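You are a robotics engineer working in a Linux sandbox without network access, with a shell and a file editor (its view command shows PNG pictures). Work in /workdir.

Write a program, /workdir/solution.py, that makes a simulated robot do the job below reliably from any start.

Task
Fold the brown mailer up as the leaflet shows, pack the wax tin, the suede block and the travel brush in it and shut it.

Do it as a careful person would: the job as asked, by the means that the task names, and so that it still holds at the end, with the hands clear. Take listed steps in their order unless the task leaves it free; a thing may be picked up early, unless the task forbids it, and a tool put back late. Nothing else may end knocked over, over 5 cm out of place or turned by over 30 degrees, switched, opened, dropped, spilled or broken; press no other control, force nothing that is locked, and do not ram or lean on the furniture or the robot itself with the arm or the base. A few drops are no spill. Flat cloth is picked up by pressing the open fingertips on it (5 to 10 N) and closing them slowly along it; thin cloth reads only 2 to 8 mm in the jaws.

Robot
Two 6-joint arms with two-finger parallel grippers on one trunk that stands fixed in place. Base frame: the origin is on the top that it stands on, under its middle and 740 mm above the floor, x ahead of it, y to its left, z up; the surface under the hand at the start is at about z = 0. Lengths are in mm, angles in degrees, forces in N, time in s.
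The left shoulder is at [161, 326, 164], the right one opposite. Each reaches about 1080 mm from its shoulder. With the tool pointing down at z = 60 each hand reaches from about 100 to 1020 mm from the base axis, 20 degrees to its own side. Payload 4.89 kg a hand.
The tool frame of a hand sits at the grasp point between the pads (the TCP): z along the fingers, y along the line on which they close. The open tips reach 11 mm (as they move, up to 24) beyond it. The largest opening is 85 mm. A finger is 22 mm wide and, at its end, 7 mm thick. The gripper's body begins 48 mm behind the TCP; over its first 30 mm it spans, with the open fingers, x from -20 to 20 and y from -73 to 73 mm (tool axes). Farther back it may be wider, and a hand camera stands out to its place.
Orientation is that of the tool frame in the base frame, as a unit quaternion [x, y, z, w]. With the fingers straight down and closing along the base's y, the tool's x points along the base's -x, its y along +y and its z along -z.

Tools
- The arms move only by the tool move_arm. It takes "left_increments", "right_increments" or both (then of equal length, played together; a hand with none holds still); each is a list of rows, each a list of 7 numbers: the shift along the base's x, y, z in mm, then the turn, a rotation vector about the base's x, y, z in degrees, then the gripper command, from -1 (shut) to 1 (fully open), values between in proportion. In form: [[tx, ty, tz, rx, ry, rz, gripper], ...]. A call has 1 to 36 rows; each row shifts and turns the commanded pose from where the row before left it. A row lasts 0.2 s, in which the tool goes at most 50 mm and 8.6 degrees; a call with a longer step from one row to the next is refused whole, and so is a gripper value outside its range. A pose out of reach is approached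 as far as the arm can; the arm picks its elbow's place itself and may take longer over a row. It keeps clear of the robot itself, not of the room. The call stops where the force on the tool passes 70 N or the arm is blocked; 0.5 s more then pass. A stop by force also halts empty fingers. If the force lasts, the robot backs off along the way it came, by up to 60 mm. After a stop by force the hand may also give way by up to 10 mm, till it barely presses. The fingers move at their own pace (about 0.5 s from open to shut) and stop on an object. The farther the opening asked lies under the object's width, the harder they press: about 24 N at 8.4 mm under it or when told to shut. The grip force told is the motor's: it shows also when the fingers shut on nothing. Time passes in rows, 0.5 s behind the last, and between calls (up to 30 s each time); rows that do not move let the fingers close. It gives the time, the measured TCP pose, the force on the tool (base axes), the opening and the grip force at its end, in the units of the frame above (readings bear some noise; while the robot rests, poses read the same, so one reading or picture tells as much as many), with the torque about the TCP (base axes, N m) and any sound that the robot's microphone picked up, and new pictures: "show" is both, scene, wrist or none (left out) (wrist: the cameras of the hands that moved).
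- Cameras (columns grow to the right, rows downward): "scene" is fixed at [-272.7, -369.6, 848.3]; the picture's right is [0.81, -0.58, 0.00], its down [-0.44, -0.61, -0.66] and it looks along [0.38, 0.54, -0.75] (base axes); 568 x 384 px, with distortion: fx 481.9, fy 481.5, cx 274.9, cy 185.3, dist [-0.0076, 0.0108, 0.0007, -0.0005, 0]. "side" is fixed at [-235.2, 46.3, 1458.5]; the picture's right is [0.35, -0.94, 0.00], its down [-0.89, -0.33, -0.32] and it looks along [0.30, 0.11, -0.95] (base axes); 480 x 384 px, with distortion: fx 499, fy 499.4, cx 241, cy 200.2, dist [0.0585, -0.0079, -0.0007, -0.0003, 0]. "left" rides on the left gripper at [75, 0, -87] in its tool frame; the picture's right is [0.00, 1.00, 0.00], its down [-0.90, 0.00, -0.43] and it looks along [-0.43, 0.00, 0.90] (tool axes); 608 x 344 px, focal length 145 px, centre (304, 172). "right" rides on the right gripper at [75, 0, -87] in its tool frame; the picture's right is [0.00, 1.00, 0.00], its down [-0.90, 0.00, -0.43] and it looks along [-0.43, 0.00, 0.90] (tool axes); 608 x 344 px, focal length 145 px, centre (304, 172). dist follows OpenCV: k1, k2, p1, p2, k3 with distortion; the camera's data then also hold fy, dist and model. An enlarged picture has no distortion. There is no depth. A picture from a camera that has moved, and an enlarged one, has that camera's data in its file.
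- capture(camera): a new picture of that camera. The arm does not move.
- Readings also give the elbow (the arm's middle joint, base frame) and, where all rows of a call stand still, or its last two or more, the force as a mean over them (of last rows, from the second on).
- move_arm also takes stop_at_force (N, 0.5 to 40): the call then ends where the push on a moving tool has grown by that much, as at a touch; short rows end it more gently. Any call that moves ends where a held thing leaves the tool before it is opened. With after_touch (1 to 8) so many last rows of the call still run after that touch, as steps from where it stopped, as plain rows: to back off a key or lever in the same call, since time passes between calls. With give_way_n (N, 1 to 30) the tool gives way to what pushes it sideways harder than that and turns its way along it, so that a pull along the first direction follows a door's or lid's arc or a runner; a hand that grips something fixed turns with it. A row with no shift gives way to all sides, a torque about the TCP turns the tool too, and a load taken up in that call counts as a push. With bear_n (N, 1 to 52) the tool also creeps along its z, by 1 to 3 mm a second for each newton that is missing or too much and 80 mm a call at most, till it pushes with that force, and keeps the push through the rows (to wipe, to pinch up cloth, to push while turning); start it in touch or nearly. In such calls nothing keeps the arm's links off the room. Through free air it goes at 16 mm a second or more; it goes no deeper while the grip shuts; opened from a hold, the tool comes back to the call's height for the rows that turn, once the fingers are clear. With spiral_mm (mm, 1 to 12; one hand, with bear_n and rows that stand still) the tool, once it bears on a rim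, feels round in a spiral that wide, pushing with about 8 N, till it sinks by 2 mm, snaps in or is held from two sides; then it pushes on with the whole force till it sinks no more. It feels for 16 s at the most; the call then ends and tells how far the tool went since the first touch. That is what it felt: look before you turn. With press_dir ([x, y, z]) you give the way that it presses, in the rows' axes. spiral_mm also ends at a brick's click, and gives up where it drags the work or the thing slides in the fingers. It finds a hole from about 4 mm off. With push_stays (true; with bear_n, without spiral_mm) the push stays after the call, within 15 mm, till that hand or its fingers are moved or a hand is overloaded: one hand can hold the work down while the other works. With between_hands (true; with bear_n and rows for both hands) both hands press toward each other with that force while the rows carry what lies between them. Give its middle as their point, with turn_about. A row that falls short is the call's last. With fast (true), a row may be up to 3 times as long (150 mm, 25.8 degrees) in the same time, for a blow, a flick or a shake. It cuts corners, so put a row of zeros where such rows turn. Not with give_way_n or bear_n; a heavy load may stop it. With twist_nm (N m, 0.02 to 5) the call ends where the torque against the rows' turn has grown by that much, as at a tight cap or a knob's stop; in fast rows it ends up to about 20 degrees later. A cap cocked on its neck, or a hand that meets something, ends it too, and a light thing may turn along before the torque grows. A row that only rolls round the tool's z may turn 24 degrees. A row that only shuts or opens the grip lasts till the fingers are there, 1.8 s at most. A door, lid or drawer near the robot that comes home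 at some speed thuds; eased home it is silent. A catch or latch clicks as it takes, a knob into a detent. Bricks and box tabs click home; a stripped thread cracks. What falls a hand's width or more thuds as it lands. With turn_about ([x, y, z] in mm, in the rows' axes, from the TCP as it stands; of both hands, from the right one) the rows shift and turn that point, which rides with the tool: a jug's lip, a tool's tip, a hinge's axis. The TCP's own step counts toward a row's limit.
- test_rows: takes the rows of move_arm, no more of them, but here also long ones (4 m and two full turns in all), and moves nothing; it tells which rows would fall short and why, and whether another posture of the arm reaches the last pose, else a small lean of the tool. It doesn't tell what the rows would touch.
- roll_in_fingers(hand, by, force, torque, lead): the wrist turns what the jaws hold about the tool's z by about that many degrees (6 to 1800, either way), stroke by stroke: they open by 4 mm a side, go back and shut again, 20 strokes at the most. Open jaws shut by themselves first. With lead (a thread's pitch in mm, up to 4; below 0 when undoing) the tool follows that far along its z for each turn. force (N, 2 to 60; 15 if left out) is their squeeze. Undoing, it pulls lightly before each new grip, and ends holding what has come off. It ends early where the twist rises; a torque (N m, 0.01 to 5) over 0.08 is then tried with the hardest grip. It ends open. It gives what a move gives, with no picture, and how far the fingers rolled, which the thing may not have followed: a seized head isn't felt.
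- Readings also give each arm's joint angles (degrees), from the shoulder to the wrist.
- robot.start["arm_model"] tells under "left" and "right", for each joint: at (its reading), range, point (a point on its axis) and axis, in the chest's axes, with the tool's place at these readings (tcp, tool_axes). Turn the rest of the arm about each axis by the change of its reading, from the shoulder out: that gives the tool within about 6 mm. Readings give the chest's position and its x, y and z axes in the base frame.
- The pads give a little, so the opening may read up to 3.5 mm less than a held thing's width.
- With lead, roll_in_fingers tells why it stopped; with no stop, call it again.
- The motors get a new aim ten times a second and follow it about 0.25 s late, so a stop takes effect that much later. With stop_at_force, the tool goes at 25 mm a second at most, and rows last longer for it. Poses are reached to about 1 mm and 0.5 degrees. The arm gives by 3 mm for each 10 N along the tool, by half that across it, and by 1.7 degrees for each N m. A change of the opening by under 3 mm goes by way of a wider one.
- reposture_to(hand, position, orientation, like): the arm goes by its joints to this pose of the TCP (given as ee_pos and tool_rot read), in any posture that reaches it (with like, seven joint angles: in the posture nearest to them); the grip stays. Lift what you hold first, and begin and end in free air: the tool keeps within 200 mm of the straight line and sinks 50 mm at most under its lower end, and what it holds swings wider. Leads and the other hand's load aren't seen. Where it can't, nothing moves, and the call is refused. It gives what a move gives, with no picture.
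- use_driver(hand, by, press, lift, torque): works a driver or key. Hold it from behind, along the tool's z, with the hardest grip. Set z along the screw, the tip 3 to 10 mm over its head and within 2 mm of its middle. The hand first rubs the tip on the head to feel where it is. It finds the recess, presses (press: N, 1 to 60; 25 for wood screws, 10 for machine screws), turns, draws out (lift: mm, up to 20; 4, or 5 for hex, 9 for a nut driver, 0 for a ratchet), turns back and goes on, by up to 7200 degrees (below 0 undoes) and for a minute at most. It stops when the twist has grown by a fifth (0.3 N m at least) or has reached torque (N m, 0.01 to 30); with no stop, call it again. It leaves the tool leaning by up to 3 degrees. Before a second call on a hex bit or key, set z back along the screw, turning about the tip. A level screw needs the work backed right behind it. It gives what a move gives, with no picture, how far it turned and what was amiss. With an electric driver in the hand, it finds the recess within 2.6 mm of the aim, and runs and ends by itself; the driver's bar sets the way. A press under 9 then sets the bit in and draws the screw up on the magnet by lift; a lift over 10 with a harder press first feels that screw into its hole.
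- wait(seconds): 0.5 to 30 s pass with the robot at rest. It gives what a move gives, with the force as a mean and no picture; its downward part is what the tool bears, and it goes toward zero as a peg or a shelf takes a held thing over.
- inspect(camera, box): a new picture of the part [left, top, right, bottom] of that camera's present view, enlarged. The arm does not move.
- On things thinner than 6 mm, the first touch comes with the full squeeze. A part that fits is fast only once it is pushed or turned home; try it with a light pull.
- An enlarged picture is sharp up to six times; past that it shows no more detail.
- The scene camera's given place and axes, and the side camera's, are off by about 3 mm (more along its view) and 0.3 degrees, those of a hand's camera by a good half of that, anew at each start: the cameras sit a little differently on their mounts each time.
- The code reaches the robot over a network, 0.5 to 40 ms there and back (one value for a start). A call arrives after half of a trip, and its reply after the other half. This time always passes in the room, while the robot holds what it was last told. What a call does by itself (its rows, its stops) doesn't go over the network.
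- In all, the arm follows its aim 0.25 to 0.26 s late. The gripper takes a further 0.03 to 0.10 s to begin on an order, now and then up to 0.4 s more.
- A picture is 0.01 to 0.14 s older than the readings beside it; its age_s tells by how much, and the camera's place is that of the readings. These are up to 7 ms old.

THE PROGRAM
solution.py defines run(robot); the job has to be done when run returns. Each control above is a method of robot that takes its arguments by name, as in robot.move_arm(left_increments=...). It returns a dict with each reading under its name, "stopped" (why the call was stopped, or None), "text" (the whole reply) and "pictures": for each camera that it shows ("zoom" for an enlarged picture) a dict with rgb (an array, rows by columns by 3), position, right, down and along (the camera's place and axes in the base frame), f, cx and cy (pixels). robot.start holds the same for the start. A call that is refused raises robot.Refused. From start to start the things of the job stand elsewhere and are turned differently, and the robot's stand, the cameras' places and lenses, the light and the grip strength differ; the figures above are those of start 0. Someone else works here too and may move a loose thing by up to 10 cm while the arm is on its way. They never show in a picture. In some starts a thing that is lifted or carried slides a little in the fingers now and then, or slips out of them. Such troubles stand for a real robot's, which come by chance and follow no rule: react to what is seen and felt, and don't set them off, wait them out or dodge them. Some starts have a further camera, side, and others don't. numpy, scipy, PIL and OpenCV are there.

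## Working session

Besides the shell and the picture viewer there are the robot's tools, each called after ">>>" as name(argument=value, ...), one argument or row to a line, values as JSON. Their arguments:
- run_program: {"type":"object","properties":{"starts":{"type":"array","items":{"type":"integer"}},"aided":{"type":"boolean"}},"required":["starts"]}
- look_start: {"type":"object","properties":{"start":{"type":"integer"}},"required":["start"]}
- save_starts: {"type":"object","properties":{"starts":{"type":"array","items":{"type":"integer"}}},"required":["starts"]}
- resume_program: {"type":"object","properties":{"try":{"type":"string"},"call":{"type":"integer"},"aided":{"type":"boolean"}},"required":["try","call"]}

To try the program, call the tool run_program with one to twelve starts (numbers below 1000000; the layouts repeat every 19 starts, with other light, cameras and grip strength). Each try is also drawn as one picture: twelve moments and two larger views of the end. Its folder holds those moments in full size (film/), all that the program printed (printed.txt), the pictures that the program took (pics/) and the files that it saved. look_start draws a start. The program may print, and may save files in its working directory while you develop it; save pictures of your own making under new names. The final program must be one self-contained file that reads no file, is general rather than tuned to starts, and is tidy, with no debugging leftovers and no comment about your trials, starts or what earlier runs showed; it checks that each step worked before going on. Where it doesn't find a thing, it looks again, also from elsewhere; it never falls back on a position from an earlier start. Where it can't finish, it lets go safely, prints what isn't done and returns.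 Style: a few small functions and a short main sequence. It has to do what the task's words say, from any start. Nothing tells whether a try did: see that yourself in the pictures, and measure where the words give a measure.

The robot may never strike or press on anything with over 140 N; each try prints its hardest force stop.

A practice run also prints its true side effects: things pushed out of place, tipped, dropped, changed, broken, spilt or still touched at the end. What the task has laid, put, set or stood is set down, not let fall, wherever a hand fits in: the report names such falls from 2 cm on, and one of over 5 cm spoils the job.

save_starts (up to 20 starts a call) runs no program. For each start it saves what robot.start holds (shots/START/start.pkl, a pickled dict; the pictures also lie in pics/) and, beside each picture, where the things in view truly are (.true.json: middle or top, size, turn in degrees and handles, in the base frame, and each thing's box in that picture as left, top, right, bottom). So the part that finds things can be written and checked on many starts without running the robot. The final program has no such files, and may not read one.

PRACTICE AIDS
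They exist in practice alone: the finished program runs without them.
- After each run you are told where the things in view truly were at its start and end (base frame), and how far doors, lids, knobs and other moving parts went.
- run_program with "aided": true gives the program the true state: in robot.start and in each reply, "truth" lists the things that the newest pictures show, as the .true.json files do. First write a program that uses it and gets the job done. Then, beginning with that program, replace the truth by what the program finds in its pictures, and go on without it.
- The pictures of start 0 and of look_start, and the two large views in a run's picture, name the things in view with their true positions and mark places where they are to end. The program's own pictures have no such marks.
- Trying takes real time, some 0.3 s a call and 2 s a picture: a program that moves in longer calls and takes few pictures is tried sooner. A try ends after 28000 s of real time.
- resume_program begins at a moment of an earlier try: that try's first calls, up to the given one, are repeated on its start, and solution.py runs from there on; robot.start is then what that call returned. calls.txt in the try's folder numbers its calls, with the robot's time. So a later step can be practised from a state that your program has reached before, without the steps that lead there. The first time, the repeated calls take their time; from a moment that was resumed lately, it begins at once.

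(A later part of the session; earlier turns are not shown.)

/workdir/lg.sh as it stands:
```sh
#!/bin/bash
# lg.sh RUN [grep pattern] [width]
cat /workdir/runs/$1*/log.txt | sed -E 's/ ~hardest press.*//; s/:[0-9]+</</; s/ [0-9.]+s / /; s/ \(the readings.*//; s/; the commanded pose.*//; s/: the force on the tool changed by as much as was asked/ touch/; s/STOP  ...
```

>>> run_program(
  starts=[191,192,196,197,200,202,207,212],
  aided=true,
)

```text
start 191: the program ran to its end; ended at 305 s after 227 calls; force stops 1, the hardest at 70 N; side effects: none; picture: runs/046_start191/film.png
truly, at the start (base frame, mm): brown mailer middle [132.0, 63.0, 1.0], turned -86.0 degrees; wax tin middle [81.0, -286.0, 9.0], turned -180.0 degrees; brown mailer inside top [136.0, 63.0, 2.0], turned -86.0 degrees; suede block middle [24.0, 269.0, 8.0], turned 140.0 degrees; travel brush middle [289.0, -278.0, 11.0], turned 122.0 degrees; mailer leaflet middle [493.0, 354.0, 133.0], turned -77.0 degrees; brown mailer tuck flap middle [365.0, 80.0, 1.0], turned to -0.0 degrees (shut 90.0, open 0.0); brown mailer left lid wing middle [283.0, 175.0, 1.0], turned to 0.0 degrees (shut 90.0, open 0.0); brown mailer lid middle [290.0, 74.0, 1.0], turned to -0.0 degrees (shut 90.0, open 0.0)
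truly, at the end (base frame, mm): brown mailer middle [241.0, -18.0, 1.0], turned -89.0 degrees; wax tin middle [81.0, -286.0, 9.0], turned -180.0 degrees; brown mailer inside top [245.0, -18.0, 2.0], turned -89.0 degrees; suede block middle [344.0, 285.0, 8.0], turned 135.0 degrees; travel brush middle [340.0, -298.0, 11.0], turned 90.0 degrees; brown mailer lid middle [336.0, -17.0, 96.0], turned to -29.9 degrees (shut 90.0, open 0.0); brown mailer front wall middle [162.0, -18.0, 4.0], turned to 4.9 degrees (shut 90.0, open 0.0); brown mailer right lid wing middle [337.0, -117.0, 96.0], turned to 0.3 degrees (shut 90.0, open 0.0); brown mailer back wall middle [297.0, -17.0, 31.0], turned to 76.5 degrees (shut 90.0, open 0.0); brown mailer left lid wing middle [336.0, 84.0, 96.0], turned to 0.2 degrees (shut 90.0, open 0.0); brown mailer left front ear middle [162.0, 86.0, 4.0], turned to 1.2 degrees (shut 90.0, open 0.0); brown mailer left back ear middle [295.0, 87.0, 29.0], turned to -0.7 degrees (shut 90.0, open 0.0); brown mailer tuck flap middle [378.0, -16.0, 156.0], turned to 24.0 degrees (shut 90.0, open 0.0); brown mailer left outer wall middle [240.0, 99.0, 1.0], turned to 0.1 degrees (shut 90.0, open 0.0); brown mailer right back ear middle [297.0, -122.0, 29.0], turned to -0.7 degrees (shut 90.0, open 0.0); brown mailer right front ear middle [164.0, -123.0, 4.0], turned to 0.5 degrees (shut 90.0, open 0.0)
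truly, parts that move: brown mailer tuck flap turns from 90 (shut) to 0 (open) degrees: -0 at the start, -27 to 65.6 on the way, 24 at the end; brown mailer left lid wing turns from 90 (shut) to 0 (open) degrees: 0 at the start, 0 to 0.3 on the way, 0.2 at the end; brown mailer lid turns from 90 (shut) to 0 (open) degrees: -0 at the start, -64.5 to 48.1 on the way, -29.9 at the end; brown mailer left back ear turns from 90 (shut) to 0 (open) degrees: 0 at the start, -8.1 to 1.3 on the way, -0.7 at the end; brown mailer back wall turns from 90 (shut) to 0 (open) degrees: -0 at the start, -0.2 to 142 on the way, 76.5 at the end; brown mailer right lid wing turns from 90 (shut) to 0 (open) degrees: 0 at the start, 0 to 0.5 on the way, 0.3 at the end; brown mailer right back ear turns from 90 (shut) to 0 (open) degrees: 0 at the start, -8.1 to 1.3 on the way, -0.7 at the end; brown mailer right inner wall turns from 90 (shut) to 0 (open) degrees: -0 at the start, -0 to 0.1 on the way, 0.1 at the end
Not finished: exp

start 192: the program ran to its end; ended at 290 s after 192 calls; force stops 1, the hardest at 70 N; side effects: none; picture: runs/046_start192/film.png
truly, at the start (base frame, mm): brown mailer middle [178.0, -49.0, 1.0], turned -85.0 degrees; wax tin middle [40.0, -263.0, 9.0], turned -80.0 degrees; brown mailer inside top [182.0, -48.0, 2.0], turned -85.0 degrees; suede block middle [199.0, 252.0, 8.0], turned -19.0 degrees; travel brush middle [308.0, -275.0, 11.0], turned 135.0 degrees; brown mailer tuck flap middle [410.0, -28.0, 1.0], turned to -0.0 degrees (shut 90.0, open 0.0); brown mailer lid middle [336.0, -35.0, 1.0], turned to -0.0 degrees (shut 90.0, open 0.0); brown mailer right lid wing middle [345.0, -135.0, 1.0], turned to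 0.0 degrees (shut 90.0, open 0.0); brown mailer left lid wing middle [327.0, 65.0, 1.0], turned to 0.0 degrees (shut 90.0, open 0.0); brown mailer back wall middle [258.0, -42.0, 1.0], turned to -0.0 degrees (shut 90.0, open 0.0); brown mailer right back ear middle [265.0, -146.0, 1.0], turned to 0.0 degrees (shut 90.0, open 0.0); brown mailer left back ear middle [247.0, 62.0, 1.0], turned to 0.0 degrees (shut 90.0, open 0.0)
truly, at the end (base frame, mm): brown mailer middle [158.0, 4.0, 1.0], turned -107.0 degrees; wax tin middle [40.0, -263.0, 9.0], turned -80.0 degrees; brown mailer inside top [162.0, 3.0, 2.0], turned -107.0 degrees; suede block middle [278.0, 277.0, 8.0], turned 46.0 degrees; travel brush middle [360.0, -362.0, 11.0], turned -90.0 degrees; brown mailer tuck flap middle [292.0, -36.0, 157.0], turned to 5.8 degrees (shut 90.0, open 0.0); brown mailer left lid wing middle [295.0, 68.0, 87.0], turned to 0.2 degrees (shut 90.0, open 0.0); brown mailer right lid wing middle [237.0, -125.0, 87.0], turned to 0.4 degrees (shut 90.0, open 0.0); brown mailer lid middle [266.0, -28.0, 87.0], turned to 23.5 degrees (shut 90.0, open 0.0); brown mailer left back ear middle [255.0, 84.0, 21.0], turned to 0.2 degrees (shut 90.0, open 0.0); brown mailer right back ear middle [194.0, -116.0, 21.0], turned to 0.4 degrees (shut 90.0, open 0.0); brown mailer left inner wall middle [210.0, 179.0, 1.0], turned to -0.0 degrees (shut 90.0, open 0.0); brown mailer left wall top middle [201.0, 148.0, 1.0], turned to -0.0 degrees (shut 90.0, open 0.0); brown mailer left outer wall middle [191.0, 116.0, 1.0], turned to 0.1 degrees (shut 90.0, open 0.0); brown mailer back wall middle [226.0, -16.0, 22.0], turned to 43.0 degrees (shut 90.0, open 0.0); brown mailer left front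 ear middle [113.0, 127.0, 2.0], turned to 1.2 degrees (shut 90.0, open 0.0)
truly, parts that move: brown mailer tuck flap turns from 90 (shut) to 0 (open) degrees: -0 at the start, -33.5 to 58.1 on the way, 5.8 at the end; brown mailer lid turns from 90 (shut) to 0 (open) degrees: -0 at the start, -0 to 52.6 on the way, 23.5 at the end; brown mailer right lid wing turns from 90 (shut) to 0 (open) degrees: 0 at the start, 0 to 0.4 on the way, 0.4 at the end; brown mailer left lid wing turns from 90 (shut) to 0 (open) degrees: 0 at the start, 0 to 0.2 on the way, 0.2 at the end; brown mailer back wall turns from 90 (shut) to 0 (open) degrees: -0 at the start, -0.1 to 94.4 on the way, 43 at the end; brown mailer right back ear turns from 90 (shut) to 0 (open) degrees: 0 at the start, 0 to 0.4 on the way, 0.4 at the end; brown mailer left back ear turns from 90 (shut) to 0 (open) degrees: 0 at the start, -1.1 to 0.2 on the way, 0.2 at the end; brown mailer right outer wall turns from 90 (shut) to 0 (open) degrees: -0 at the start, -0 to 0.4 on the way, 0.1 at the end
Not finished: exp

start 196: the program ran to its end; ended at 180 s after 117 calls; force stops 0; side effects: none; picture: runs/046_start196/film.png
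truly, at the start (base frame, mm): brown mailer middle [163.0, -5.0, 1.0], turned -83.0 degrees; wax tin middle [376.0, -194.0, 9.0], turned -117.0 degrees; brown mailer inside top [167.0, -5.0, 2.0], turned -83.0 degrees; suede block middle [61.0, 273.0, 8.0], turned -143.0 degrees; travel brush middle [38.0, -258.0, 11.0], turned -72.0 degrees; brown mailer tuck flap middle [395.0, 24.0, 1.0], turned to -0.0 degrees (shut 90.0, open 0.0); brown mailer lid middle [320.0, 14.0, 1.0], turned to -0.0 degrees (shut 90.0, open 0.0); brown mailer left lid wing middle [308.0, 114.0, 1.0], turned to 0.0 degrees (shut 90.0, open 0.0); brown mailer right lid wing middle [333.0, -86.0, 1.0], turned to 0.0 degrees (shut 90.0, open 0.0)
truly, at the end (base frame, mm): brown mailer middle [240.0, -16.0, 1.0], turned -90.0 degrees; wax tin middle [340.0, -276.0, 9.0], turned -117.0 degrees; brown mailer inside top [244.0, -16.0, 2.0], turned -90.0 degrees; suede block middle [61.0, 273.0, 8.0], turned -143.0 degrees; travel brush middle [38.0, -258.0, 11.0], turned -72.0 degrees; brown mailer lid middle [334.0, -16.0, 90.0], turned to -46.9 degrees (shut 90.0, open 0.0); brown mailer back wall middle [292.0, -16.0, 32.0], turned to 82.9 degrees (shut 90.0, open 0.0); brown mailer right lid wing middle [335.0, -116.0, 91.0], turned to 0.4 degrees (shut 90.0, open 0.0); brown mailer front wall middle [161.0, -16.0, 2.0], turned to 1.3 degrees (shut 90.0, open 0.0); brown mailer left lid wing middle [334.0, 85.0, 91.0], turned to 0.4 degrees (shut 90.0, open 0.0); brown mailer left front ear middle [162.0, 88.0, 2.0], turned to 0.1 degrees (shut 90.0, open 0.0); brown mailer left back ear middle [299.0, 87.0, 29.0], turned to -22.1 degrees (shut 90.0, open 0.0); brown mailer tuck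 flap middle [379.0, -15.0, 145.0], turned to 39.9 degrees (shut 90.0, open 0.0); brown mailer left outer wall middle [239.0, 101.0, 1.0], turned to 0.0 degrees (shut 90.0, open 0.0); brown mailer right back ear middle [300.0, -119.0, 29.0], turned to -22.1 degrees (shut 90.0, open 0.0); brown mailer right front ear middle [163.0, -121.0, 2.0], turned to 0.2 degrees (shut 90.0, open 0.0)
truly, parts that move: brown mailer tuck flap turns from 90 (shut) to 0 (open) degrees: -0 at the start, -0 to 62.1 on the way, 39.9 at the end; brown mailer lid turns from 90 (shut) to 0 (open) degrees: -0 at the start, -83 to 8.7 on the way, -46.9 at the end; brown mailer left lid wing turns from 90 (shut) to 0 (open) degrees: 0 at the start, 0 to 0.4 on the way, 0.4 at the end; brown mailer right lid wing turns from 90 (shut) to 0 (open) degrees: 0 at the start, 0 to 0.4 on the way, 0.4 at the end; brown mailer left back ear turns from 90 (shut) to 0 (open) degrees: 0 at the start, -44.7 to 0.4 on the way, -22.1 at the end; brown mailer right back ear turns from 90 (shut) to 0 (open) degrees: 0 at the start, -44.7 to 0.4 on the way, -22.1 at the end; brown mailer right wall top turns from 90 (shut) to 0 (open) degrees: -0 at the start, -0 to -0 on the way, 0 at the end; brown mailer right inner wall turns from 90 (shut) to 0 (open) degrees: -0 at the start, -0 to -0 on the way, 0 at the end
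Not finished: exp

start 197: the program ran to its end; ended at 309 s after 214 calls; force stops 2, the hardest at 70 N; side effects: none; picture: runs/046_start197/film.png
truly, at the start (base frame, mm): brown mailer middle [145.0, 49.0, 1.0], turned -99.0 degrees; wax tin middle [158.0, -215.0, 9.0], turned 175.0 degrees; brown mailer inside top [149.0, 48.0, 2.0], turned -99.0 degrees; suede block middle [83.0, 279.0, 8.0], turned 0.0 degrees; travel brush middle [4.0, -167.0, 11.0], turned 9.0 degrees; mailer leaflet middle [499.0, 378.0, 133.0], turned -103.0 degrees; brown mailer left lid wing middle [318.0, 123.0, 1.0], turned to 0.0 degrees (shut 90.0, open 0.0); brown mailer left back ear middle [239.0, 140.0, 1.0], turned to 0.0 degrees (shut 90.0, open 0.0); brown mailer tuck flap middle [375.0, 12.0, 1.0], turned to -0.0 degrees (shut 90.0, open 0.0); brown mailer right lid wing middle [286.0, -75.0, 1.0], turned to 0.0 degrees (shut 90.0, open 0.0); brown mailer left inner wall middle [174.0, 230.0, 1.0], turned to -0.0 degrees (shut 90.0, open 0.0); brown mailer lid middle [301.0, 24.0, 1.0], turned to -0.0 degrees (shut 90.0, open 0.0); brown mailer left wall top middle [169.0, 198.0, 1.0], turned to -0.0 degrees (shut 90.0, open 0.0); brown mailer left outer wall middle [164.0, 165.0, 1.0], turned to -0.0 degrees (shut 90.0, open 0.0); brown mailer back wall middle [224.0, 37.0, 1.0], turned to -0.0 degrees (shut 90.0, open 0.0)
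truly, at the end (base frame, mm): brown mailer middle [108.0, 10.0, 1.0], turned -103.0 degrees; wax tin middle [341.0, -281.0, 9.0], turned -5.0 degrees; brown mailer inside top [112.0, 9.0, 2.0], turned -103.0 degrees; suede block middle [299.0, 305.0, 8.0], turned -1.0 degrees; travel brush middle [441.0, -240.0, 11.0], turned -89.0 degrees; mailer leaflet middle [499.0, 378.0, 133.0], turned -103.0 degrees; brown mailer right lid wing middle [214.0, -118.0, 71.0], turned to 0.4 degrees (shut 90.0, open 0.0); brown mailer tuck flap middle [287.0, -31.0, 126.0], turned to 5.6 degrees (shut 90.0, open 0.0); brown mailer left lid wing middle [260.0, 78.0, 71.0], turned to 0.2 degrees (shut 90.0, open 0.0); brown mailer left inner wall middle [149.0, 188.0, 1.0], turned to 0.1 degrees (shut 90.0, open 0.0); brown mailer left back ear middle [202.0, 96.0, 18.0], turned to 0.4 degrees (shut 90.0, open 0.0); brown mailer lid middle [237.0, -20.0, 71.0], turned to 9.0 degrees (shut 90.0, open 0.0); brown mailer left wall top middle [142.0, 157.0, 1.0], turned to 0.1 degrees (shut 90.0, open 0.0); brown mailer right back ear middle [155.0, -108.0, 18.0], turned to 0.4 degrees (shut 90.0, open 0.0)
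truly, parts that move: brown mailer left lid wing turns from 90 (shut) to 0 (open) degrees: 0 at the start, 0 to 0.3 on the way, 0.2 at the end; brown mailer left back ear turns from 90 (shut) to 0 (open) degrees: 0 at the start, 0 to 0.4 on the way, 0.4 at the end; brown mailer tuck flap turns from 90 (shut) to 0 (open) degrees: -0 at the start, -22.2 to 59.4 on the way, 5.6 at the end; brown mailer right lid wing turns from 90 (shut) to 0 (open) degrees: 0 at the start, 0 to 0.5 on the way, 0.4 at the end; brown mailer left inner wall turns from 90 (shut) to 0 (open) degrees: -0 at the start, -0 to 0.1 on the way, 0.1 at the end; brown mailer lid turns from 90 (shut) to 0 (open) degrees: -0 at the start, -7.5 to 58.2 on the way, 9 at the end; brown mailer left wall top turns from 90 (shut) to 0 (open) degrees: -0 at the start, -0 to 0.1 on the way, 0.1 at the end; brown mailer left outer wall turns from 90 (shut) to 0 (open) degrees: -0 at the start, -0.2 to 0.3 on the way, 0.1 at the end
Not finished: the mailer no longer has a shape that can be worked on

start 200: the program ran to its end; ended at 129 s after 85 calls; force stops 0; side effects: none; picture: runs/046_start200/film.png
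truly, at the start (base frame, mm): brown mailer middle [200.0, 42.0, 1.0], turned -90.0 degrees; brown mailer inside top [204.0, 42.0, 2.0], turned -90.0 degrees; suede block middle [181.0, 374.0, 8.0], turned 127.0 degrees; mailer leaflet middle [475.0, 472.0, 133.0], turned -90.0 degrees; brown mailer left lid wing middle [358.0, 143.0, 1.0], turned to 0.0 degrees (shut 90.0, open 0.0); brown mailer left back ear middle [278.0, 147.0, 1.0], turned to 0.0 degrees (shut 90.0, open 0.0); brown mailer tuck flap middle [433.0, 42.0, 1.0], turned to -0.0 degrees (shut 90.0, open 0.0); brown mailer left inner wall middle [200.0, 225.0, 1.0], turned to -0.0 degrees (shut 90.0, open 0.0); brown mailer left wall top middle [200.0, 193.0, 1.0], turned to -0.0 degrees (shut 90.0, open 0.0); brown mailer lid middle [358.0, 42.0, 1.0], turned to -0.0 degrees (shut 90.0, open 0.0); brown mailer right lid wing middle [358.0, -58.0, 1.0], turned to 0.0 degrees (shut 90.0, open 0.0); brown mailer left outer wall middle [200.0, 159.0, 1.0], turned to -0.0 degrees (shut 90.0, open 0.0); brown mailer back wall middle [279.0, 42.0, 1.0], turned to -0.0 degrees (shut 90.0, open 0.0); brown mailer right back ear middle [277.0, -62.0, 1.0], turned to 0.0 degrees (shut 90.0, open 0.0)
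truly, at the end (base frame, mm): brown mailer middle [240.0, -15.0, 1.0], turned -90.0 degrees; wax tin middle [340.0, -277.0, 9.0], turned 170.0 degrees; brown mailer inside top [244.0, -15.0, 2.0], turned -90.0 degrees; suede block middle [181.0, 374.0, 8.0], turned 127.0 degrees; travel brush middle [28.0, -180.0, 11.0], turned -127.0 degrees; brown mailer lid middle [331.0, -15.0, 95.0], turned to -39.5 degrees (shut 90.0, open 0.0); brown mailer right lid wing middle [332.0, -115.0, 95.0], turned to 0.4 degrees (shut 90.0, open 0.0); brown mailer back wall middle [292.0, -15.0, 32.0], turned to 82.5 degrees (shut 90.0, open 0.0); brown mailer front wall middle [161.0, -15.0, 2.0], turned to 1.2 degrees (shut 90.0, open 0.0); brown mailer left lid wing middle [331.0, 86.0, 95.0], turned to 0.3 degrees (shut 90.0, open 0.0); brown mailer tuck flap middle [369.0, -14.0, 155.0], turned to 39.6 degrees (shut 90.0, open 0.0); brown mailer left front ear middle [162.0, 89.0, 2.0], turned to 0.1 degrees (shut 90.0, open 0.0); brown mailer left back ear middle [298.0, 89.0, 29.0], turned to -16.8 degrees (shut 90.0, open 0.0); brown mailer left outer wall middle [239.0, 102.0, 1.0], turned to 0.0 degrees (shut 90.0, open 0.0); brown mailer right back ear middle [299.0, -118.0, 29.0], turned to -16.8 degrees (shut 90.0, open 0.0); brown mailer right front ear middle [163.0, -120.0, 2.0], turned to 0.1 degrees (shut 90.0, open 0.0)
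truly, parts that move: brown mailer left lid wing turns from 90 (shut) to 0 (open) degrees: 0 at the start, 0 to 0.3 on the way, 0.3 at the end; brown mailer left back ear turns from 90 (shut) to 0 (open) degrees: 0 at the start, -35.4 to 0.3 on the way, -16.8 at the end; brown mailer tuck flap turns from 90 (shut) to 0 (open) degrees: -0 at the start, -0 to 59.2 on the way, 39.6 at the end; brown mailer left inner wall turns from 90 (shut) to 0 (open) degrees: -0 at the start, -0 to -0 on the way, -0 at the end; brown mailer left wall top turns from 90 (shut) to 0 (open) degrees: -0 at the start, -0 to -0 on the way, -0 at the end; brown mailer lid turns from 90 (shut) to 0 (open) degrees: -0 at the start, -79.9 to 5.5 on the way, -39.5 at the end; brown mailer right lid wing turns from 90 (shut) to 0 (open) degrees: 0 at the start, 0 to 0.4 on the way, 0.4 at the end; brown mailer left outer wall turns from 90 (shut) to 0 (open) degrees: -0 at the start, -0 to 0.1 on the way, 0 at the end
Not finished: exp

start 202: the program ran to its end; ended at 360 s after 286 calls; force stops 0; side effects: none; picture: runs/046_start202/film.png
truly, at the start (base frame, mm): brown mailer middle [184.0, 44.0, 1.0], turned -92.0 degrees; wax tin middle [62.0, -213.0, 9.0], turned 104.0 degrees; brown mailer inside top [188.0, 43.0, 2.0], turned -92.0 degrees; suede block middle [199.0, 245.0, 10.0], turned 164.0 degrees; travel brush middle [187.0, -145.0, 13.0], turned 49.0 degrees; mailer leaflet middle [445.0, 458.0, 133.0], turned -94.0 degrees; brown mailer tuck flap middle [417.0, 36.0, 1.0], turned to -0.0 degrees (shut 90.0, open 0.0); brown mailer left lid wing middle [345.0, 139.0, 1.0], turned to 0.0 degrees (shut 90.0, open 0.0); brown mailer lid middle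 [342.0, 38.0, 1.0], turned to -0.0 degrees (shut 90.0, open 0.0); brown mailer right lid wing middle [339.0, -62.0, 1.0], turned to 0.0 degrees (shut 90.0, open 0.0); brown mailer left back ear middle [265.0, 145.0, 1.0], turned to 0.0 degrees (shut 90.0, open 0.0); brown mailer right back ear middle [258.0, -63.0, 1.0], turned to 0.0 degrees (shut 90.0, open 0.0)
truly, at the end (base frame, mm): brown mailer middle [236.0, -17.0, 1.0], turned -90.0 degrees; wax tin middle [62.0, -213.0, 9.0], turned 104.0 degrees; brown mailer inside top [240.0, -17.0, 2.0], turned -90.0 degrees; suede block middle [282.0, 618.0, 8.0], turned 42.0 degrees; travel brush middle [340.0, -300.0, 11.0], turned 90.0 degrees; brown mailer right lid wing middle [347.0, -116.0, 92.0], turned to 0.3 degrees (shut 90.0, open 0.0); brown mailer left lid wing middle [346.0, 85.0, 92.0], turned to 0.2 degrees (shut 90.0, open 0.0); brown mailer tuck flap middle [370.0, -16.0, 158.0], turned to 42.3 degrees (shut 90.0, open 0.0); brown mailer lid middle [347.0, -16.0, 91.0], turned to -0.3 degrees (shut 90.0, open 0.0); brown mailer right back ear middle [302.0, -121.0, 25.0], turned to 0.3 degrees (shut 90.0, open 0.0); brown mailer left back ear middle [301.0, 88.0, 25.0], turned to 0.2 degrees (shut 90.0, open 0.0); brown mailer left inner wall middle [235.0, 166.0, 1.0], turned to 0.1 degrees (shut 90.0, open 0.0); brown mailer left wall top middle [235.0, 134.0, 1.0], turned to -0.1 degrees (shut 90.0, open 0.0); brown mailer right wall top middle [237.0, -167.0, 1.0], turned to -0.1 degrees (shut 90.0, open 0.0); brown mailer right outer wall middle [237.0, -134.0, 1.0], turned to 0.0 degrees (shut 90.0, open 0.0); brown mailer right inner wall middle [238.0, -199.0, 1.0], turned to -0.0 degrees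 (shut 90.0, open 0.0)
truly, parts that move: brown mailer tuck flap turns from 90 (shut) to 0 (open) degrees: -0 at the start, -29.6 to 165.9 on the way, 42.3 at the end; brown mailer left lid wing turns from 90 (shut) to 0 (open) degrees: 0 at the start, 0 to 0.3 on the way, 0.2 at the end; brown mailer lid turns from 90 (shut) to 0 (open) degrees: -0 at the start, -22.8 to 44.9 on the way, -0.3 at the end; brown mailer right lid wing turns from 90 (shut) to 0 (open) degrees: 0 at the start, 0 to 0.4 on the way, 0.3 at the end; brown mailer left back ear turns from 90 (shut) to 0 (open) degrees: 0 at the start, 0 to 0.3 on the way, 0.2 at the end; brown mailer right back ear turns from 90 (shut) to 0 (open) degrees: 0 at the start, 0 to 0.4 on the way, 0.3 at the end; brown mailer left outer wall turns from 90 (shut) to 0 (open) degrees: -0 at the start, -0 to 0.3 on the way, 0 at the end; brown mailer right inner wall turns from 90 (shut) to 0 (open) degrees: -0 at the start, -0 to -0 on the way, -0 at the end
Not finished: exp

start 207: the program ran to its end; ended at 868 s after 626 calls; force stops 0; side effects: none; picture: runs/046_start207/film.png
truly, at the start (base frame, mm): brown mailer middle [170.0, -51.0, 1.0], turned -98.0 degrees; wax tin middle [170.0, -331.0, 9.0], turned -122.0 degrees; brown mailer inside top [174.0, -51.0, 2.0], turned -98.0 degrees; suede block middle [19.0, 195.0, 8.0], turned 42.0 degrees; travel brush middle [317.0, -308.0, 11.0], turned 89.0 degrees; brown mailer tuck flap middle [401.0, -85.0, 1.0], turned to -0.0 degrees (shut 90.0, open 0.0); brown mailer left lid wing middle [342.0, 25.0, 1.0], turned to 0.0 degrees (shut 90.0, open 0.0); brown mailer lid middle [326.0, -74.0, 1.0], turned to -0.0 degrees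 (shut 90.0, open 0.0); brown mailer left back ear middle [262.0, 41.0, 1.0], turned to 0.0 degrees (shut 90.0, open 0.0); brown mailer right lid wing middle [312.0, -173.0, 1.0], turned to 0.0 degrees (shut 90.0, open 0.0); brown mailer back wall middle [249.0, -63.0, 1.0], turned to -0.0 degrees (shut 90.0, open 0.0); brown mailer right back ear middle [232.0, -166.0, 1.0], turned to 0.0 degrees (shut 90.0, open 0.0); brown mailer left outer wall middle [187.0, 65.0, 1.0], turned to -0.0 degrees (shut 90.0, open 0.0); brown mailer left wall top middle [192.0, 98.0, 1.0], turned to -0.0 degrees (shut 90.0, open 0.0); brown mailer left inner wall middle [197.0, 130.0, 1.0], turned to -0.0 degrees (shut 90.0, open 0.0)
truly, at the end (base frame, mm): brown mailer middle [238.0, -19.0, 11.0], turned -89.0 degrees; wax tin middle [170.0, -331.0, 9.0], turned -122.0 degrees; brown mailer inside top [242.0, -19.0, 11.0], turned -89.0 degrees; suede block middle [19.0, 195.0, 8.0], turned 42.0 degrees; travel brush middle [380.0, -301.0, 11.0], turned 90.0 degrees; brown mailer tuck flap middle [463.0, -15.0, 28.0], turned to 33.3 degrees (shut 90.0, open 0.0); brown mailer lid middle [394.0, -16.0, 6.0], turned to 5.7 degrees (shut 90.0, open 0.0); brown mailer back wall middle [316.0, -18.0, 1.0], turned to 12.2 degrees (shut 90.0, open 0.0); brown mailer right lid wing middle [396.0, -117.0, 6.0], turned to 0.7 degrees (shut 90.0, open 0.0); brown mailer right back ear middle [316.0, -122.0, 1.0], turned to 0.3 degrees (shut 90.0, open 0.0); brown mailer left lid wing middle [393.0, 84.0, 6.0], turned to 0.5 degrees (shut 90.0, open 0.0); brown mailer left back ear middle [313.0, 87.0, 1.0], turned to 0.3 degrees (shut 90.0, open 0.0); brown mailer right outer wall middle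 [240.0, -136.0, 11.0], turned to 0.2 degrees (shut 90.0, open 0.0); brown mailer left outer wall middle [236.0, 98.0, 11.0], turned to 0.2 degrees (shut 90.0, open 0.0); brown mailer right wall top middle [240.0, -169.0, 11.0], turned to -0.1 degrees (shut 90.0, open 0.0); brown mailer front wall middle [161.0, -20.0, 28.0], turned to 0.5 degrees (shut 90.0, open 0.0)
truly, parts that move: brown mailer tuck flap turns from 90 (shut) to 0 (open) degrees: -0 at the start, -0 to 70.2 on the way, 33.3 at the end; brown mailer left lid wing turns from 90 (shut) to 0 (open) degrees: 0 at the start, 0 to 0.5 on the way, 0.5 at the end; brown mailer lid turns from 90 (shut) to 0 (open) degrees: -0 at the start, -0 to 24.8 on the way, 5.7 at the end; brown mailer left back ear turns from 90 (shut) to 0 (open) degrees: 0 at the start, 0 to 0.5 on the way, 0.3 at the end; brown mailer right lid wing turns from 90 (shut) to 0 (open) degrees: 0 at the start, 0 to 0.7 on the way, 0.7 at the end; brown mailer back wall turns from 90 (shut) to 0 (open) degrees: -0 at the start, -0.1 to 99.9 on the way, 12.2 at the end; brown mailer right back ear turns from 90 (shut) to 0 (open) degrees: 0 at the start, 0 to 0.5 on the way, 0.3 at the end; brown mailer left outer wall turns from 90 (shut) to 0 (open) degrees: -0 at the start, -0 to 0.3 on the way, 0.2 at the end
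Not finished: the blank could not be brought to the work spot

start 212: the program ran to its end; ended at 206 s after 127 calls; force stops 0; side effects: none; picture: runs/046_start212/film.png
truly, at the start (base frame, mm): brown mailer middle [203.0, 14.0, 1.0], turned -86.0 degrees; brown mailer inside top [207.0, 14.0, 2.0], turned -86.0 degrees; suede block middle [81.0, 182.0, 8.0], turned 167.0 degrees; travel brush middle [217.0, -138.0, 13.0], turned 168.0 degrees; brown mailer tuck flap middle [436.0, 30.0, 1.0], turned to -0.0 degrees (shut 90.0, open 0.0); brown mailer right lid wing middle [368.0, -76.0, 1.0], turned to 0.0 degrees (shut 90.0, open 0.0); brown mailer left lid wing middle [354.0, 125.0, 1.0], turned to 0.0 degrees (shut 90.0, open 0.0); brown mailer lid middle [361.0, 24.0, 1.0], turned to -0.0 degrees (shut 90.0, open 0.0); brown mailer right back ear middle [288.0, -85.0, 1.0], turned to 0.0 degrees (shut 90.0, open 0.0); mailer leaflet middle [514.0, 441.0, 133.0], turned -81.0 degrees; brown mailer right inner wall middle [215.0, -169.0, 1.0], turned to 0.0 degrees (shut 90.0, open 0.0); brown mailer left back ear middle [274.0, 123.0, 1.0], turned to 0.0 degrees (shut 90.0, open 0.0); brown mailer back wall middle [283.0, 19.0, 1.0], turned to -0.0 degrees (shut 90.0, open 0.0); brown mailer right outer wall middle [211.0, -103.0, 1.0], turned to -0.0 degrees (shut 90.0, open 0.0)
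truly, at the end (base frame, mm): brown mailer middle [241.0, -16.0, 1.0], turned -90.0 degrees; wax tin middle [69.0, -250.0, 9.0], turned -54.0 degrees; brown mailer inside top [245.0, -16.0, 2.0], turned -90.0 degrees; suede block middle [359.0, 363.0, 8.0], turned -180.0 degrees; travel brush middle [340.0, -302.0, 11.0], turned 90.0 degrees; brown mailer lid middle [334.0, -16.0, 95.0], turned to -38.4 degrees (shut 90.0, open 0.0); brown mailer right lid wing middle [334.0, -116.0, 95.0], turned to 0.4 degrees (shut 90.0, open 0.0); brown mailer back wall middle [294.0, -16.0, 32.0], turned to 81.4 degrees (shut 90.0, open 0.0); brown mailer front wall middle [162.0, -16.0, 2.0], turned to 1.2 degrees (shut 90.0, open 0.0); brown mailer left lid wing middle [334.0, 85.0, 95.0], turned to 0.4 degrees (shut 90.0, open 0.0); brown mailer tuck flap middle [372.0, -16.0, 155.0], turned to 38.5 degrees (shut 90.0, open 0.0); brown mailer left front ear middle [164.0, 89.0, 2.0], turned to 0.3 degrees (shut 90.0, open 0.0); brown mailer left back ear middle [299.0, 88.0, 29.0], turned to -12.4 degrees (shut 90.0, open 0.0); brown mailer left outer wall middle [241.0, 101.0, 1.0], turned to 0.0 degrees (shut 90.0, open 0.0); brown mailer right back ear middle [299.0, -120.0, 29.0], turned to -12.4 degrees (shut 90.0, open 0.0); brown mailer right front ear middle [163.0, -120.0, 2.0], turned to 0.2 degrees (shut 90.0, open 0.0)
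truly, parts that move: brown mailer tuck flap turns from 90 (shut) to 0 (open) degrees: -0 at the start, -0 to 59.4 on the way, 38.5 at the end; brown mailer right lid wing turns from 90 (shut) to 0 (open) degrees: 0 at the start, 0 to 0.4 on the way, 0.4 at the end; brown mailer left lid wing turns from 90 (shut) to 0 (open) degrees: 0 at the start, 0 to 0.4 on the way, 0.4 at the end; brown mailer lid turns from 90 (shut) to 0 (open) degrees: -0 at the start, -75.9 to 4.1 on the way, -38.4 at the end; brown mailer right back ear turns from 90 (shut) to 0 (open) degrees: 0 at the start, -27.7 to 0.4 on the way, -12.4 at the end; brown mailer right inner wall turns from 90 (shut) to 0 (open) degrees: 0 at the start, 0 to 0 on the way, 0 at the end; brown mailer left back ear turns from 90 (shut) to 0 (open) degrees: 0 at the start, -27.7 to 0.5 on the way, -12.4 at the end; brown mailer back wall turns from 90 (shut) to 0 (open) degrees: -0 at the start, -0.1 to 150.3 on the way, 81.4 at the end
Not finished: exp
```

```bash
cd /workdir; for s in 191 192 200 196; do echo == $s; ./lg.sh 046_start$s 'PEEK|FAILED|STOP|SEE (fold<|look_over|grab_raised)|slide_blank<|leant' 150 | head -48; done
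```

```text
== 191
27   c15 lower<set_down L[-201 222 11] e[1.9 -3.3 10.8] o58.0 STOP row 5 (left hand) touch
50   c27 lower<set_down R[377 183 6] e[0.1 -0. 7.8] o28.0 STOP row 5 (right hand) touch
121 PEEK ((107, 0, 120, 5.5), 6) [86.5, 33.0, 0.8] [1. 1. 0.] [-6.  1. 33.]
125 PEEK ((12, 0, 51, 2), 6) [-0.1, 15.9, 37.2] [ 2. 16.  5.] [-4. -4. 33.]
128 PEEK ((45, -54, 51, 0), 6) [-0.1, 12.0, 51.0] [ 4. 34.  8.] [ -3. -17.  35.]
128 FAILED check_pinch<lead the flap is not in the jaws
139 SEE look_over<fold p80 [233 -18 -89] 248/427 err[-0.9 -1.8 -0. ] back=12 lid=-5 tuck=37
147 SEE grab_raised_tuck<fetch_blank p84 [233 -18 -89] 224/343 err[-1.3 -1.5  0.1] back=4(9) lid=7(15) tuck=32(25)
170 PEEK ((107, 0, 120, 5.5), 0) [90.9, 7.9, 4.1] [ 14.   6. -12.] [-4. -4. 47.]
174 PEEK ((12, 0, 51, 2), 0) [7.5, 1.7, 33.9] [ -2. -26.  -7.] [-2. 13. 37.]
178 PEEK ((45, -54, 51, 0), 0) [8.8, 16.7, 25.7] [3. 4. 2.] [-2. 11. 34.]
189 PEEK ((153, -80, 90, 0), 0) [81.2, 35.8, -27.0] [14.  1.  2.] [-9.  4. 37.]
191 PEEK ((90, -40, 90, 0), 0) [52.8, 12.1, 15.7] [ 3. -1. -4.] [-9.  2. 40.]
192   c107 release_tuck<fold_back_wall lF[-1 -1 5] R[30 111 163] e[-0.4 1. -45. ] o40.0 STOP row 1 (left hand): the force on the tool passed its limit
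192 FAILED release_tuck<fold_back_wall stopped in row 1 (left hand): the force on the tool passed its limit at 70 N
202 SEE look_over<fold p112 [250 -17 -91] 392/424 err[-0.9 -1.6 -0. ] back=38 lid=8(15) tuck=13(6)
208 SEE grab_raised_tuck<fetch_blank p116 [250 -17 -91] 361/457 err[-0.5 -1.3 -0.1] back=37(35) lid=8(15) tuck=15(6)
227 PEEK ((45, -54, 51, 0), 0) [-0.1, 24.1, 28.1] [ 4. 15.  7.] [-5. -0. 34.]
234 PEEK ((107, 0, 120, 5.5), 0) [91.5, 14.0, 4.3] [ 6.  2. -5.] [-5.  1. 42.]
236 PEEK free [40.4, 14.3, None] [ 1. -0. -0.] [-5.  1. 36.]
239 PEEK behind [-0.2, 48.1, 65.6] [ 2. 26. 28.] [-3. -2. 35.]
241 PEEK 25 [44.5, 35.2, 23.7] [ 0.  0. -0.] [-3. -6. 36.]
241 PEEK 40 [48.8, 33.7, 23.6] [-0.  0.  0.] [-3. -6. 35.]
242 PEEK 70 [70.3, 26.2, 23.5] [-1. -0. -0.] [-3. -5. 36.]
243 PEEK 100 [95.3, 18.8, None] [-1.  2. -1.] [-4. -4. 36.]
244 PEEK 115 [108.9, 0.8, None] [0. 4. 0.] [-3. -6. 36.]
245 PEEK 130 [123.4, -21.3, None] [-1.  2.  4.] [-3. -5. 36.]
252 PEEK done [58.5, -1.0, None] [-1.  0.  0.] [-2. -5. 35.]
252 FAILED fold_back_wall<fold the lid buckled the wrong way
259 SEE look_over<fold p149 [241 -15 -90] 390/418 err[-0.6 -1.1 -0.4] back=58 lid=-4(-1) tuck=15(13)
265 SEE grab_raised_tuck<fetch_blank p153 [241 -14 -90] 382/439 err[-1.1 -1.7 -0.4] back=57(57) lid=-2(-1) tuck=14(13)
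285 PEEK ((45, -54, 51, 0), 0) [37.4, -38.3, 52.5] [-1.  4.  1.] [-6.  0. 36.]
296 PEEK ((153, -80, 90, 0), 0) [142.0, -64.5, 12.7] [6. 1. 5.] [-6. -0. 36.]
298 PEEK ((90, -40, 90, 0), 0) [81.2, -22.6, 31.3] [ 2. -0. -1.] [-6.  1. 36.]
302 SEE fold<fold_tray p177 [240 -16 -90] 250/260 err[-1.6 -0.8 -0.2] back=75(76) lid=-28(-30) tuck=25 Lbe=-9(-1) Rbe=-1(-1)
302 PEEK end [76.5, -29.9, None] [-1. -0.  0.] [-0. -0. -1.]
== 192
26   c15 lower<set_down R[326 155 10] e[1.1 -0. 6.8] o28.2 STOP row 5 (right hand) touch
34   c19 slide_blank<fold_tray R[28 -30 7] e[3. 0. -0.6]
35   c20 slide_blank<fold_tray R[23 -30 2]
41   c21 slide_blank<fold_tray R[40 79 1] rF[-1 -3 8]
42   c22 slide_blank<fold_tray R[43 80 89] e[1.9 1. -2.1]
42 SEE slide_blank<fold_tray p23 [253 -45 277] 377/393 err[ 0.6 -1.  -0.2]
44   c25 slide_blank<fold_tray R[25 -28 6]
45   c26 slide_blank<fold_tray R[25 -30 2]
50   c27 slide_blank<fold_tray R[55 67 2] rF[0 -3 7]
51   c28 slide_blank<fold_tray R[56 69 90]
51 SEE slide_blank<fold_tray p29 [313 -45 279] 392/414 err[ 0.7 -1.1  0.2]
68   c39 lower<set_down L[-324 16 7] e[2. -1.2 8.6] o27.1 STOP row 5 (left hand) touch
70 FAILED grab_flap<fetch_blank the hands have no room at the blank
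82   c49 slide_blank<fetch_blank R[27 -32 7] e[2.3 -2.1 -0.5]
83   c50 slide_blank<fetch_blank R[24 -28 2]
88   c51 slide_blank<fetch_blank R[-26 -115 2] e[-0.7 2.9 0.2] rF[1 2 9]
89   c52 slide_blank<fetch_blank R[-27 -118 87] e[-1.7 -0.5 -4.3]
89 SEE slide_blank<fetch_blank p53 [248 -29 275] 370/379 err[ 1.1 -0.9  0.3]
156 PEEK ((107, 0, 120, 5.5), 6) [94.4, 20.4, 5.2] [ 8.  2. -2.] [-8.  1. 40.]
160 PEEK ((12, 0, 51, 2), 6) [-0.0, 15.9, 35.4] [-1.  5.  1.] [-7. -0. 40.]
163 PEEK ((45, -54, 51, 0), 6) [-0.1, 13.1, 49.2] [ 3. 26.  7.] [-5. -8. 40.]
163 FAILED check_pinch<lead the flap is not in the jaws
175 SEE look_over<fold p104 [237 -13 -90] 247/422 err[-0.2 -1.5 -0.2] back=13 lid=-7 tuck=43
182 SEE grab_raised_tuck<fetch_blank p108 [237 -14 -90] 228/334 err[ 0.9 -1.3 -0.2] back=2(9) lid=11(14) tuck=31(30)
206 PEEK ((107, 0, 120, 5.5), 0) [92.6, 8.9, 4.9] [21.  8. -6.] [-10.  -8.  51.]
210 PEEK ((12, 0, 51, 2), 0) [14.3, 2.1, 31.6] [ -1. -22.  -6.] [-2. 12. 34.]
214 PEEK ((45, -54, 51, 0), 0) [7.1, 17.4, 27.1] [2. 5. 1.] [-1.  9. 33.]
224 PEEK ((153, -80, 90, 0), 0) [70.9, 52.5, -33.3] [18.  2.  2.] [-13.   3.  40.]
224 FAILED check_pinch<lead the flap is not in the jaws
235 SEE look_over<fold p135 [251 1 -92] 25/87 err[  3.1 104.2   7.9] back=2(28) lid=11(27) tuck=31(0)
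242 SEE look_over<fold p138 [145 8 -100] 483/716 err[-0.  -1.7  0. ] back=52(28) lid=-17(27) tuck=23(0)
252 SEE grab_raised_tuck<fetch_blank p145 [145 6 -100] 283/338 err[ 1.7 -1.3 -0.2] back=52(28) lid=-16(27) tuck=24(0)
271 PEEK ((45, -54, 51, 0), 0) [-0.1, 22.7, 30.1] [ 2. 15.  6.] [-9. -5. 38.]
278 PEEK ((107, 0, 120, 5.5), 0) [92.3, 15.1, 3.6] [ 6.  4. -7.] [-5.  2. 43.]
280   c164 release_tuck<fold_back_wall lF[-1 0 6] R[35 -13 181] e[4.6 22. -38.4] o40.1 STOP row 1 (left hand): the force on the tool passed its limit 
280 FAILED release_tuck<fold_back_wall stopped in row 1 (left hand): the force on the tool passed its limit at 70 N
287 SEE look_over<fold p169 [157 3 -107] 181/240 err[ 1.  -0.7  0.1] back=72(43) lid=-29(24) tuck=35(6)
287 PEEK end [43.0, 23.5, 5.8] [-0. -0.  0.] [-1. -0.  1.]
== 200
31   c16 lower<set_down R[323 141 7] e[0.9 -0.2 10.7] o51.7 STOP row 5 (right hand) touch
99 PEEK ((107, 0, 120, 5.5), 2) [103.9, 4.9, 11.4] [ 4.  1. -2.] [-5.  0. 36.]
105 PEEK ((12, 0, 51, 2), 6) [13.2, -2.3, 39.4] [ 2. -3. -1.] [-4. -0. 36.]
108 PEEK ((45, -54, 51, 0), 6) [41.5, -49.5, 59.2] [1. 4. 1.] [-5. -2. 36.]
119 PEEK ((153, -80, 90, 0), 6) [152.0, -79.9, 18.3] [3. 2. 6.] [-3. -1. 37.]
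122 PEEK ((90, -40, 90, 0), 6) [90.4, -41.6, 41.0] [3. 0. 0.] [-3. -1. 36.]
125 SEE fold<fold_tray p69 [239 -15 -90] 260/263 err[-0.2 -1.   0.1] back=82(82) lid=-37(-40) tuck=40 Lbe=-16(-17) Rbe=-18(-17)
125 PEEK end [82.5, -39.5, None] [ 1.  0. -0.] [-1. -0.  0.]
== 196
26   c15 lower<set_down R[252 122 6] e[1.1 -0.6 10.1] o51.6 STOP row 5 (right hand) touch
34   c19 slide_blank<fold_tray R[25 -28 9]
35   c20 slide_blank<fold_tray R[24 -31 2] rF[0 -1 4]
40   c21 slide_blank<fold_tray R[-4 74 1] rF[1 -3 8]
41   c22 slide_blank<fold_tray R[-4 77 89]
41 SEE slide_blank<fold_tray p23 [228 17 278] 363/377 err[1.  0.4 0.2]
44   c25 slide_blank<fold_tray R[24 -28 5] e[-1.2 1.6 -2.8]
44   c26 slide_blank<fold_tray R[25 -31 2]
50   c27 slide_blank<fold_tray R[-1 75 1] rF[1 -3 6]
51   c28 slide_blank<fold_tray R[-3 78 91]
51 SEE slide_blank<fold_tray p29 [301 45 280] 378/388 err[0.7 0.4 0.1]
66   c38 lower<set_down R[326 -18 7] e[-0.5 -0.3 11.3] o51.6 STOP row 5 (right hand) touch
68 FAILED grab_flap<fetch_blank the hands have no room at the blank
77   c47 slide_blank<fetch_blank R[26 -29 6]
78   c48 slide_blank<fetch_blank R[25 -30 2]
84   c49 slide_blank<fetch_blank R[86 -120 2] rF[-1 2 6]
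84   c50 slide_blank<fetch_blank R[84 -121 87] e[-2.2 -0.2 -4.9]
84 SEE slide_blank<fetch_blank p51 [236 -2 282] 356/374 err[1.8 0.8 0.2]
152 PEEK ((107, 0, 120, 5.5), 6) [103.7, 4.6, 11.4] [ 3.  1. -2.] [-5.  2. 36.]
156 PEEK ((12, 0, 51, 2), 6) [11.8, -1.9, 40.6] [ 1.  2. -0.] [-6.  2. 36.]
160 PEEK ((45, -54, 51, 0), 6) [43.8, -54.7, 62.1] [1. 3. 1.] [-3. -2. 35.]
171 PEEK ((153, -80, 90, 0), 6) [154.0, -83.0, 19.3] [4. 1. 4.] [-4. -2. 36.]
173 PEEK ((90, -40, 90, 0), 6) [93.9, -48.8, 44.7] [-3.  1.  1.] [-4. -1. 37.]
176 SEE fold<fold_tray p101 [239 -17 -90] 267/278 err[ 0.9 -0.5  0.4] back=82(83) lid=-46(-47) tuck=42 Lbe=-20(-22) Rbe=-24(-22)
176 PEEK end [82.9, -46.9, None] [-0. -1. -0.] [-1.  1. -0.]
```

```bash
cd /workdir && for s in 207; do echo == $s; ./lg.sh 046_start$s 'PEEK|FAILED|STOP|SEE (fold<|look_over|grab_raised|drag|slide|fetch)|leant' 150 | head -40; done; grep -h 'LOOK pick' runs/046*/log.txt | sed -E 's/LOOK pick:[0-9]+<transfer p[0-9]+//; s/\[[^]]*\] sc/ sc/' | cut -c1-100
```

```text
== 207
21   c15 lower<set_down R[217 245 11] e[0.1 0.3 8.3] o27.9 STOP row 5 (right hand) touch
37 SEE slide_blank<fold_tray p23 [214 -45 261] 366/376 err[-0.4 -0.5  0.2]
47 SEE slide_blank<fold_tray p29 [264 -35 261] 358/375 err[-0.4  0.   0. ]
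94 SEE drag<fetch_blank p59 [239 -17 -90] 362/376 err[-1.4 -0.5  0.2]
110 PEEK ((107, 0, 120, 5.5), 6) [99.9, 11.9, 8.1] [ 5.  2. -2.] [-6. -3. 38.]
115 PEEK ((12, 0, 51, 2), 6) [2.2, 13.9, 35.2] [2. 3. 0.] [-5. -2. 37.]
118 PEEK ((45, -54, 51, 0), 6) [-0.1, 13.9, 50.6] [ 2. 24.  7.] [-5. -7. 38.]
118 FAILED check_pinch<lead the flap is not in the jaws
130 SEE look_over<fold p79 [236 -15 -90] 299/428 err[-1.8 -1.1  0. ] back=4 lid=2 tuck=41
192 FAILED lift_flap<grab_flap the tuck flap would not lift
196 SEE fetch_blank<fold_back_wall p132 [235 -19 -90] 113/198 err[ 1.9 -2.7  0.4] tuck=28(33)
265 FAILED lift_flap<grab_flap the tuck flap would not lift
270 SEE fetch_blank<fold_back_wall p186 [234 -19 -90] 114/195 err[ 1.9 -3.3  0.5] tuck=26(33)
339 FAILED lift_flap<grab_flap the tuck flap would not lift
343 SEE fetch_blank<fold_back_wall p240 [234 -19 -89] 112/196 err[ 1.8 -3.2  0.5] back=4(12) tuck=28(33)
412 FAILED lift_flap<grab_flap the tuck flap would not lift
417 SEE fetch_blank<fold_back_wall p294 [234 -20 -89] 107/194 err[ 2.3 -3.5  0.6] back=4(12) tuck=27(33)
487 FAILED lift_flap<grab_flap the tuck flap would not lift
492 SEE fetch_blank<fold_back_wall p348 [234 -19 -89] 110/194 err[ 2.3 -3.   0.2] back=4(13) tuck=28(33)
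562 FAILED lift_flap<grab_flap the tuck flap would not lift
567 SEE fetch_blank<fold_back_wall p401 [234 -20 -89] 113/195 err[ 1.9 -3.2  0.3] back=4(12) tuck=28(33)
637 FAILED lift_flap<grab_flap the tuck flap would not lift
641 SEE fetch_blank<fold_back_wall p455 [235 -20 -89] 109/192 err[ 2.3 -3.   0.5] back=4(12) tuck=28(33)
711 FAILED lift_flap<grab_flap the tuck flap would not lift
716 SEE fetch_blank<fold_back_wall p509 [234 -20 -89] 116/198 err[ 1.9 -3.   0.3] back=4(13) tuck=28(33)
786 FAILED lift_flap<grab_flap the tuck flap would not lift
791 SEE fetch_blank<fold_back_wall p563 [235 -21 -89] 108/195 err[ 2.2 -3.3  0.5] back=4(12) tuck=27(33)
861 FAILED lift_flap<grab_flap the tuck flap would not lift
866 SEE fetch_blank<fold_back_wall p617 [235 -21 -89] 116/192 err[ 1.7 -2.8  0. ] back=4(12) tuck=27(33)
18  suede block  sc[0.99, 1.13] err[-6.  -6.5 -1.5] z8
42  travel brush  sc[0.47, 0.57] err[-1.   0.  -0.5] z11
15  travel brush  sc[0.52, 0.62] err[ 1.  -0.5  0.5] z11
59  suede block  sc[0.97, 1.16] err[0.  0.5 0.5] z8
19  wax tin  sc[0.86, 0.79] err[-1.  -2.5  0. ] z9
59  wax tin  sc[0.87, 0.81] err[-1. -2.  0.] z9
18  wax tin  sc[0.96, 0.97] err[ 0. -1.  0.] z9
46  suede block  sc[1.1, 1.27] err[-0.5 -4.  -1. ] z8
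74  travel brush  sc[0.69, 0.77] err[-3. -1. -2.] z11
21  wax tin  sc[0.93, 0.83] err[ 2. -2.  0.] z9
19  suede block  sc[0.86, 1.05] err[ 1.  -1.5  3.5] z10
48  travel brush  sc[0.59, 0.65] err[ 0.5 -1.  -0.5] z13
15  travel brush  sc[0.51, 0.63] err[0. 0. 1.] z11
18  suede block  sc[1.01, 1.19] err[-1.  -3.5  0. ] z8
40  travel brush  sc[0.68, 0.75] err[ 0.  -0.5 -1. ] z13
81  travel brush  sc[0.59, 0.71] err[ 0. -2.  0.] z11
```

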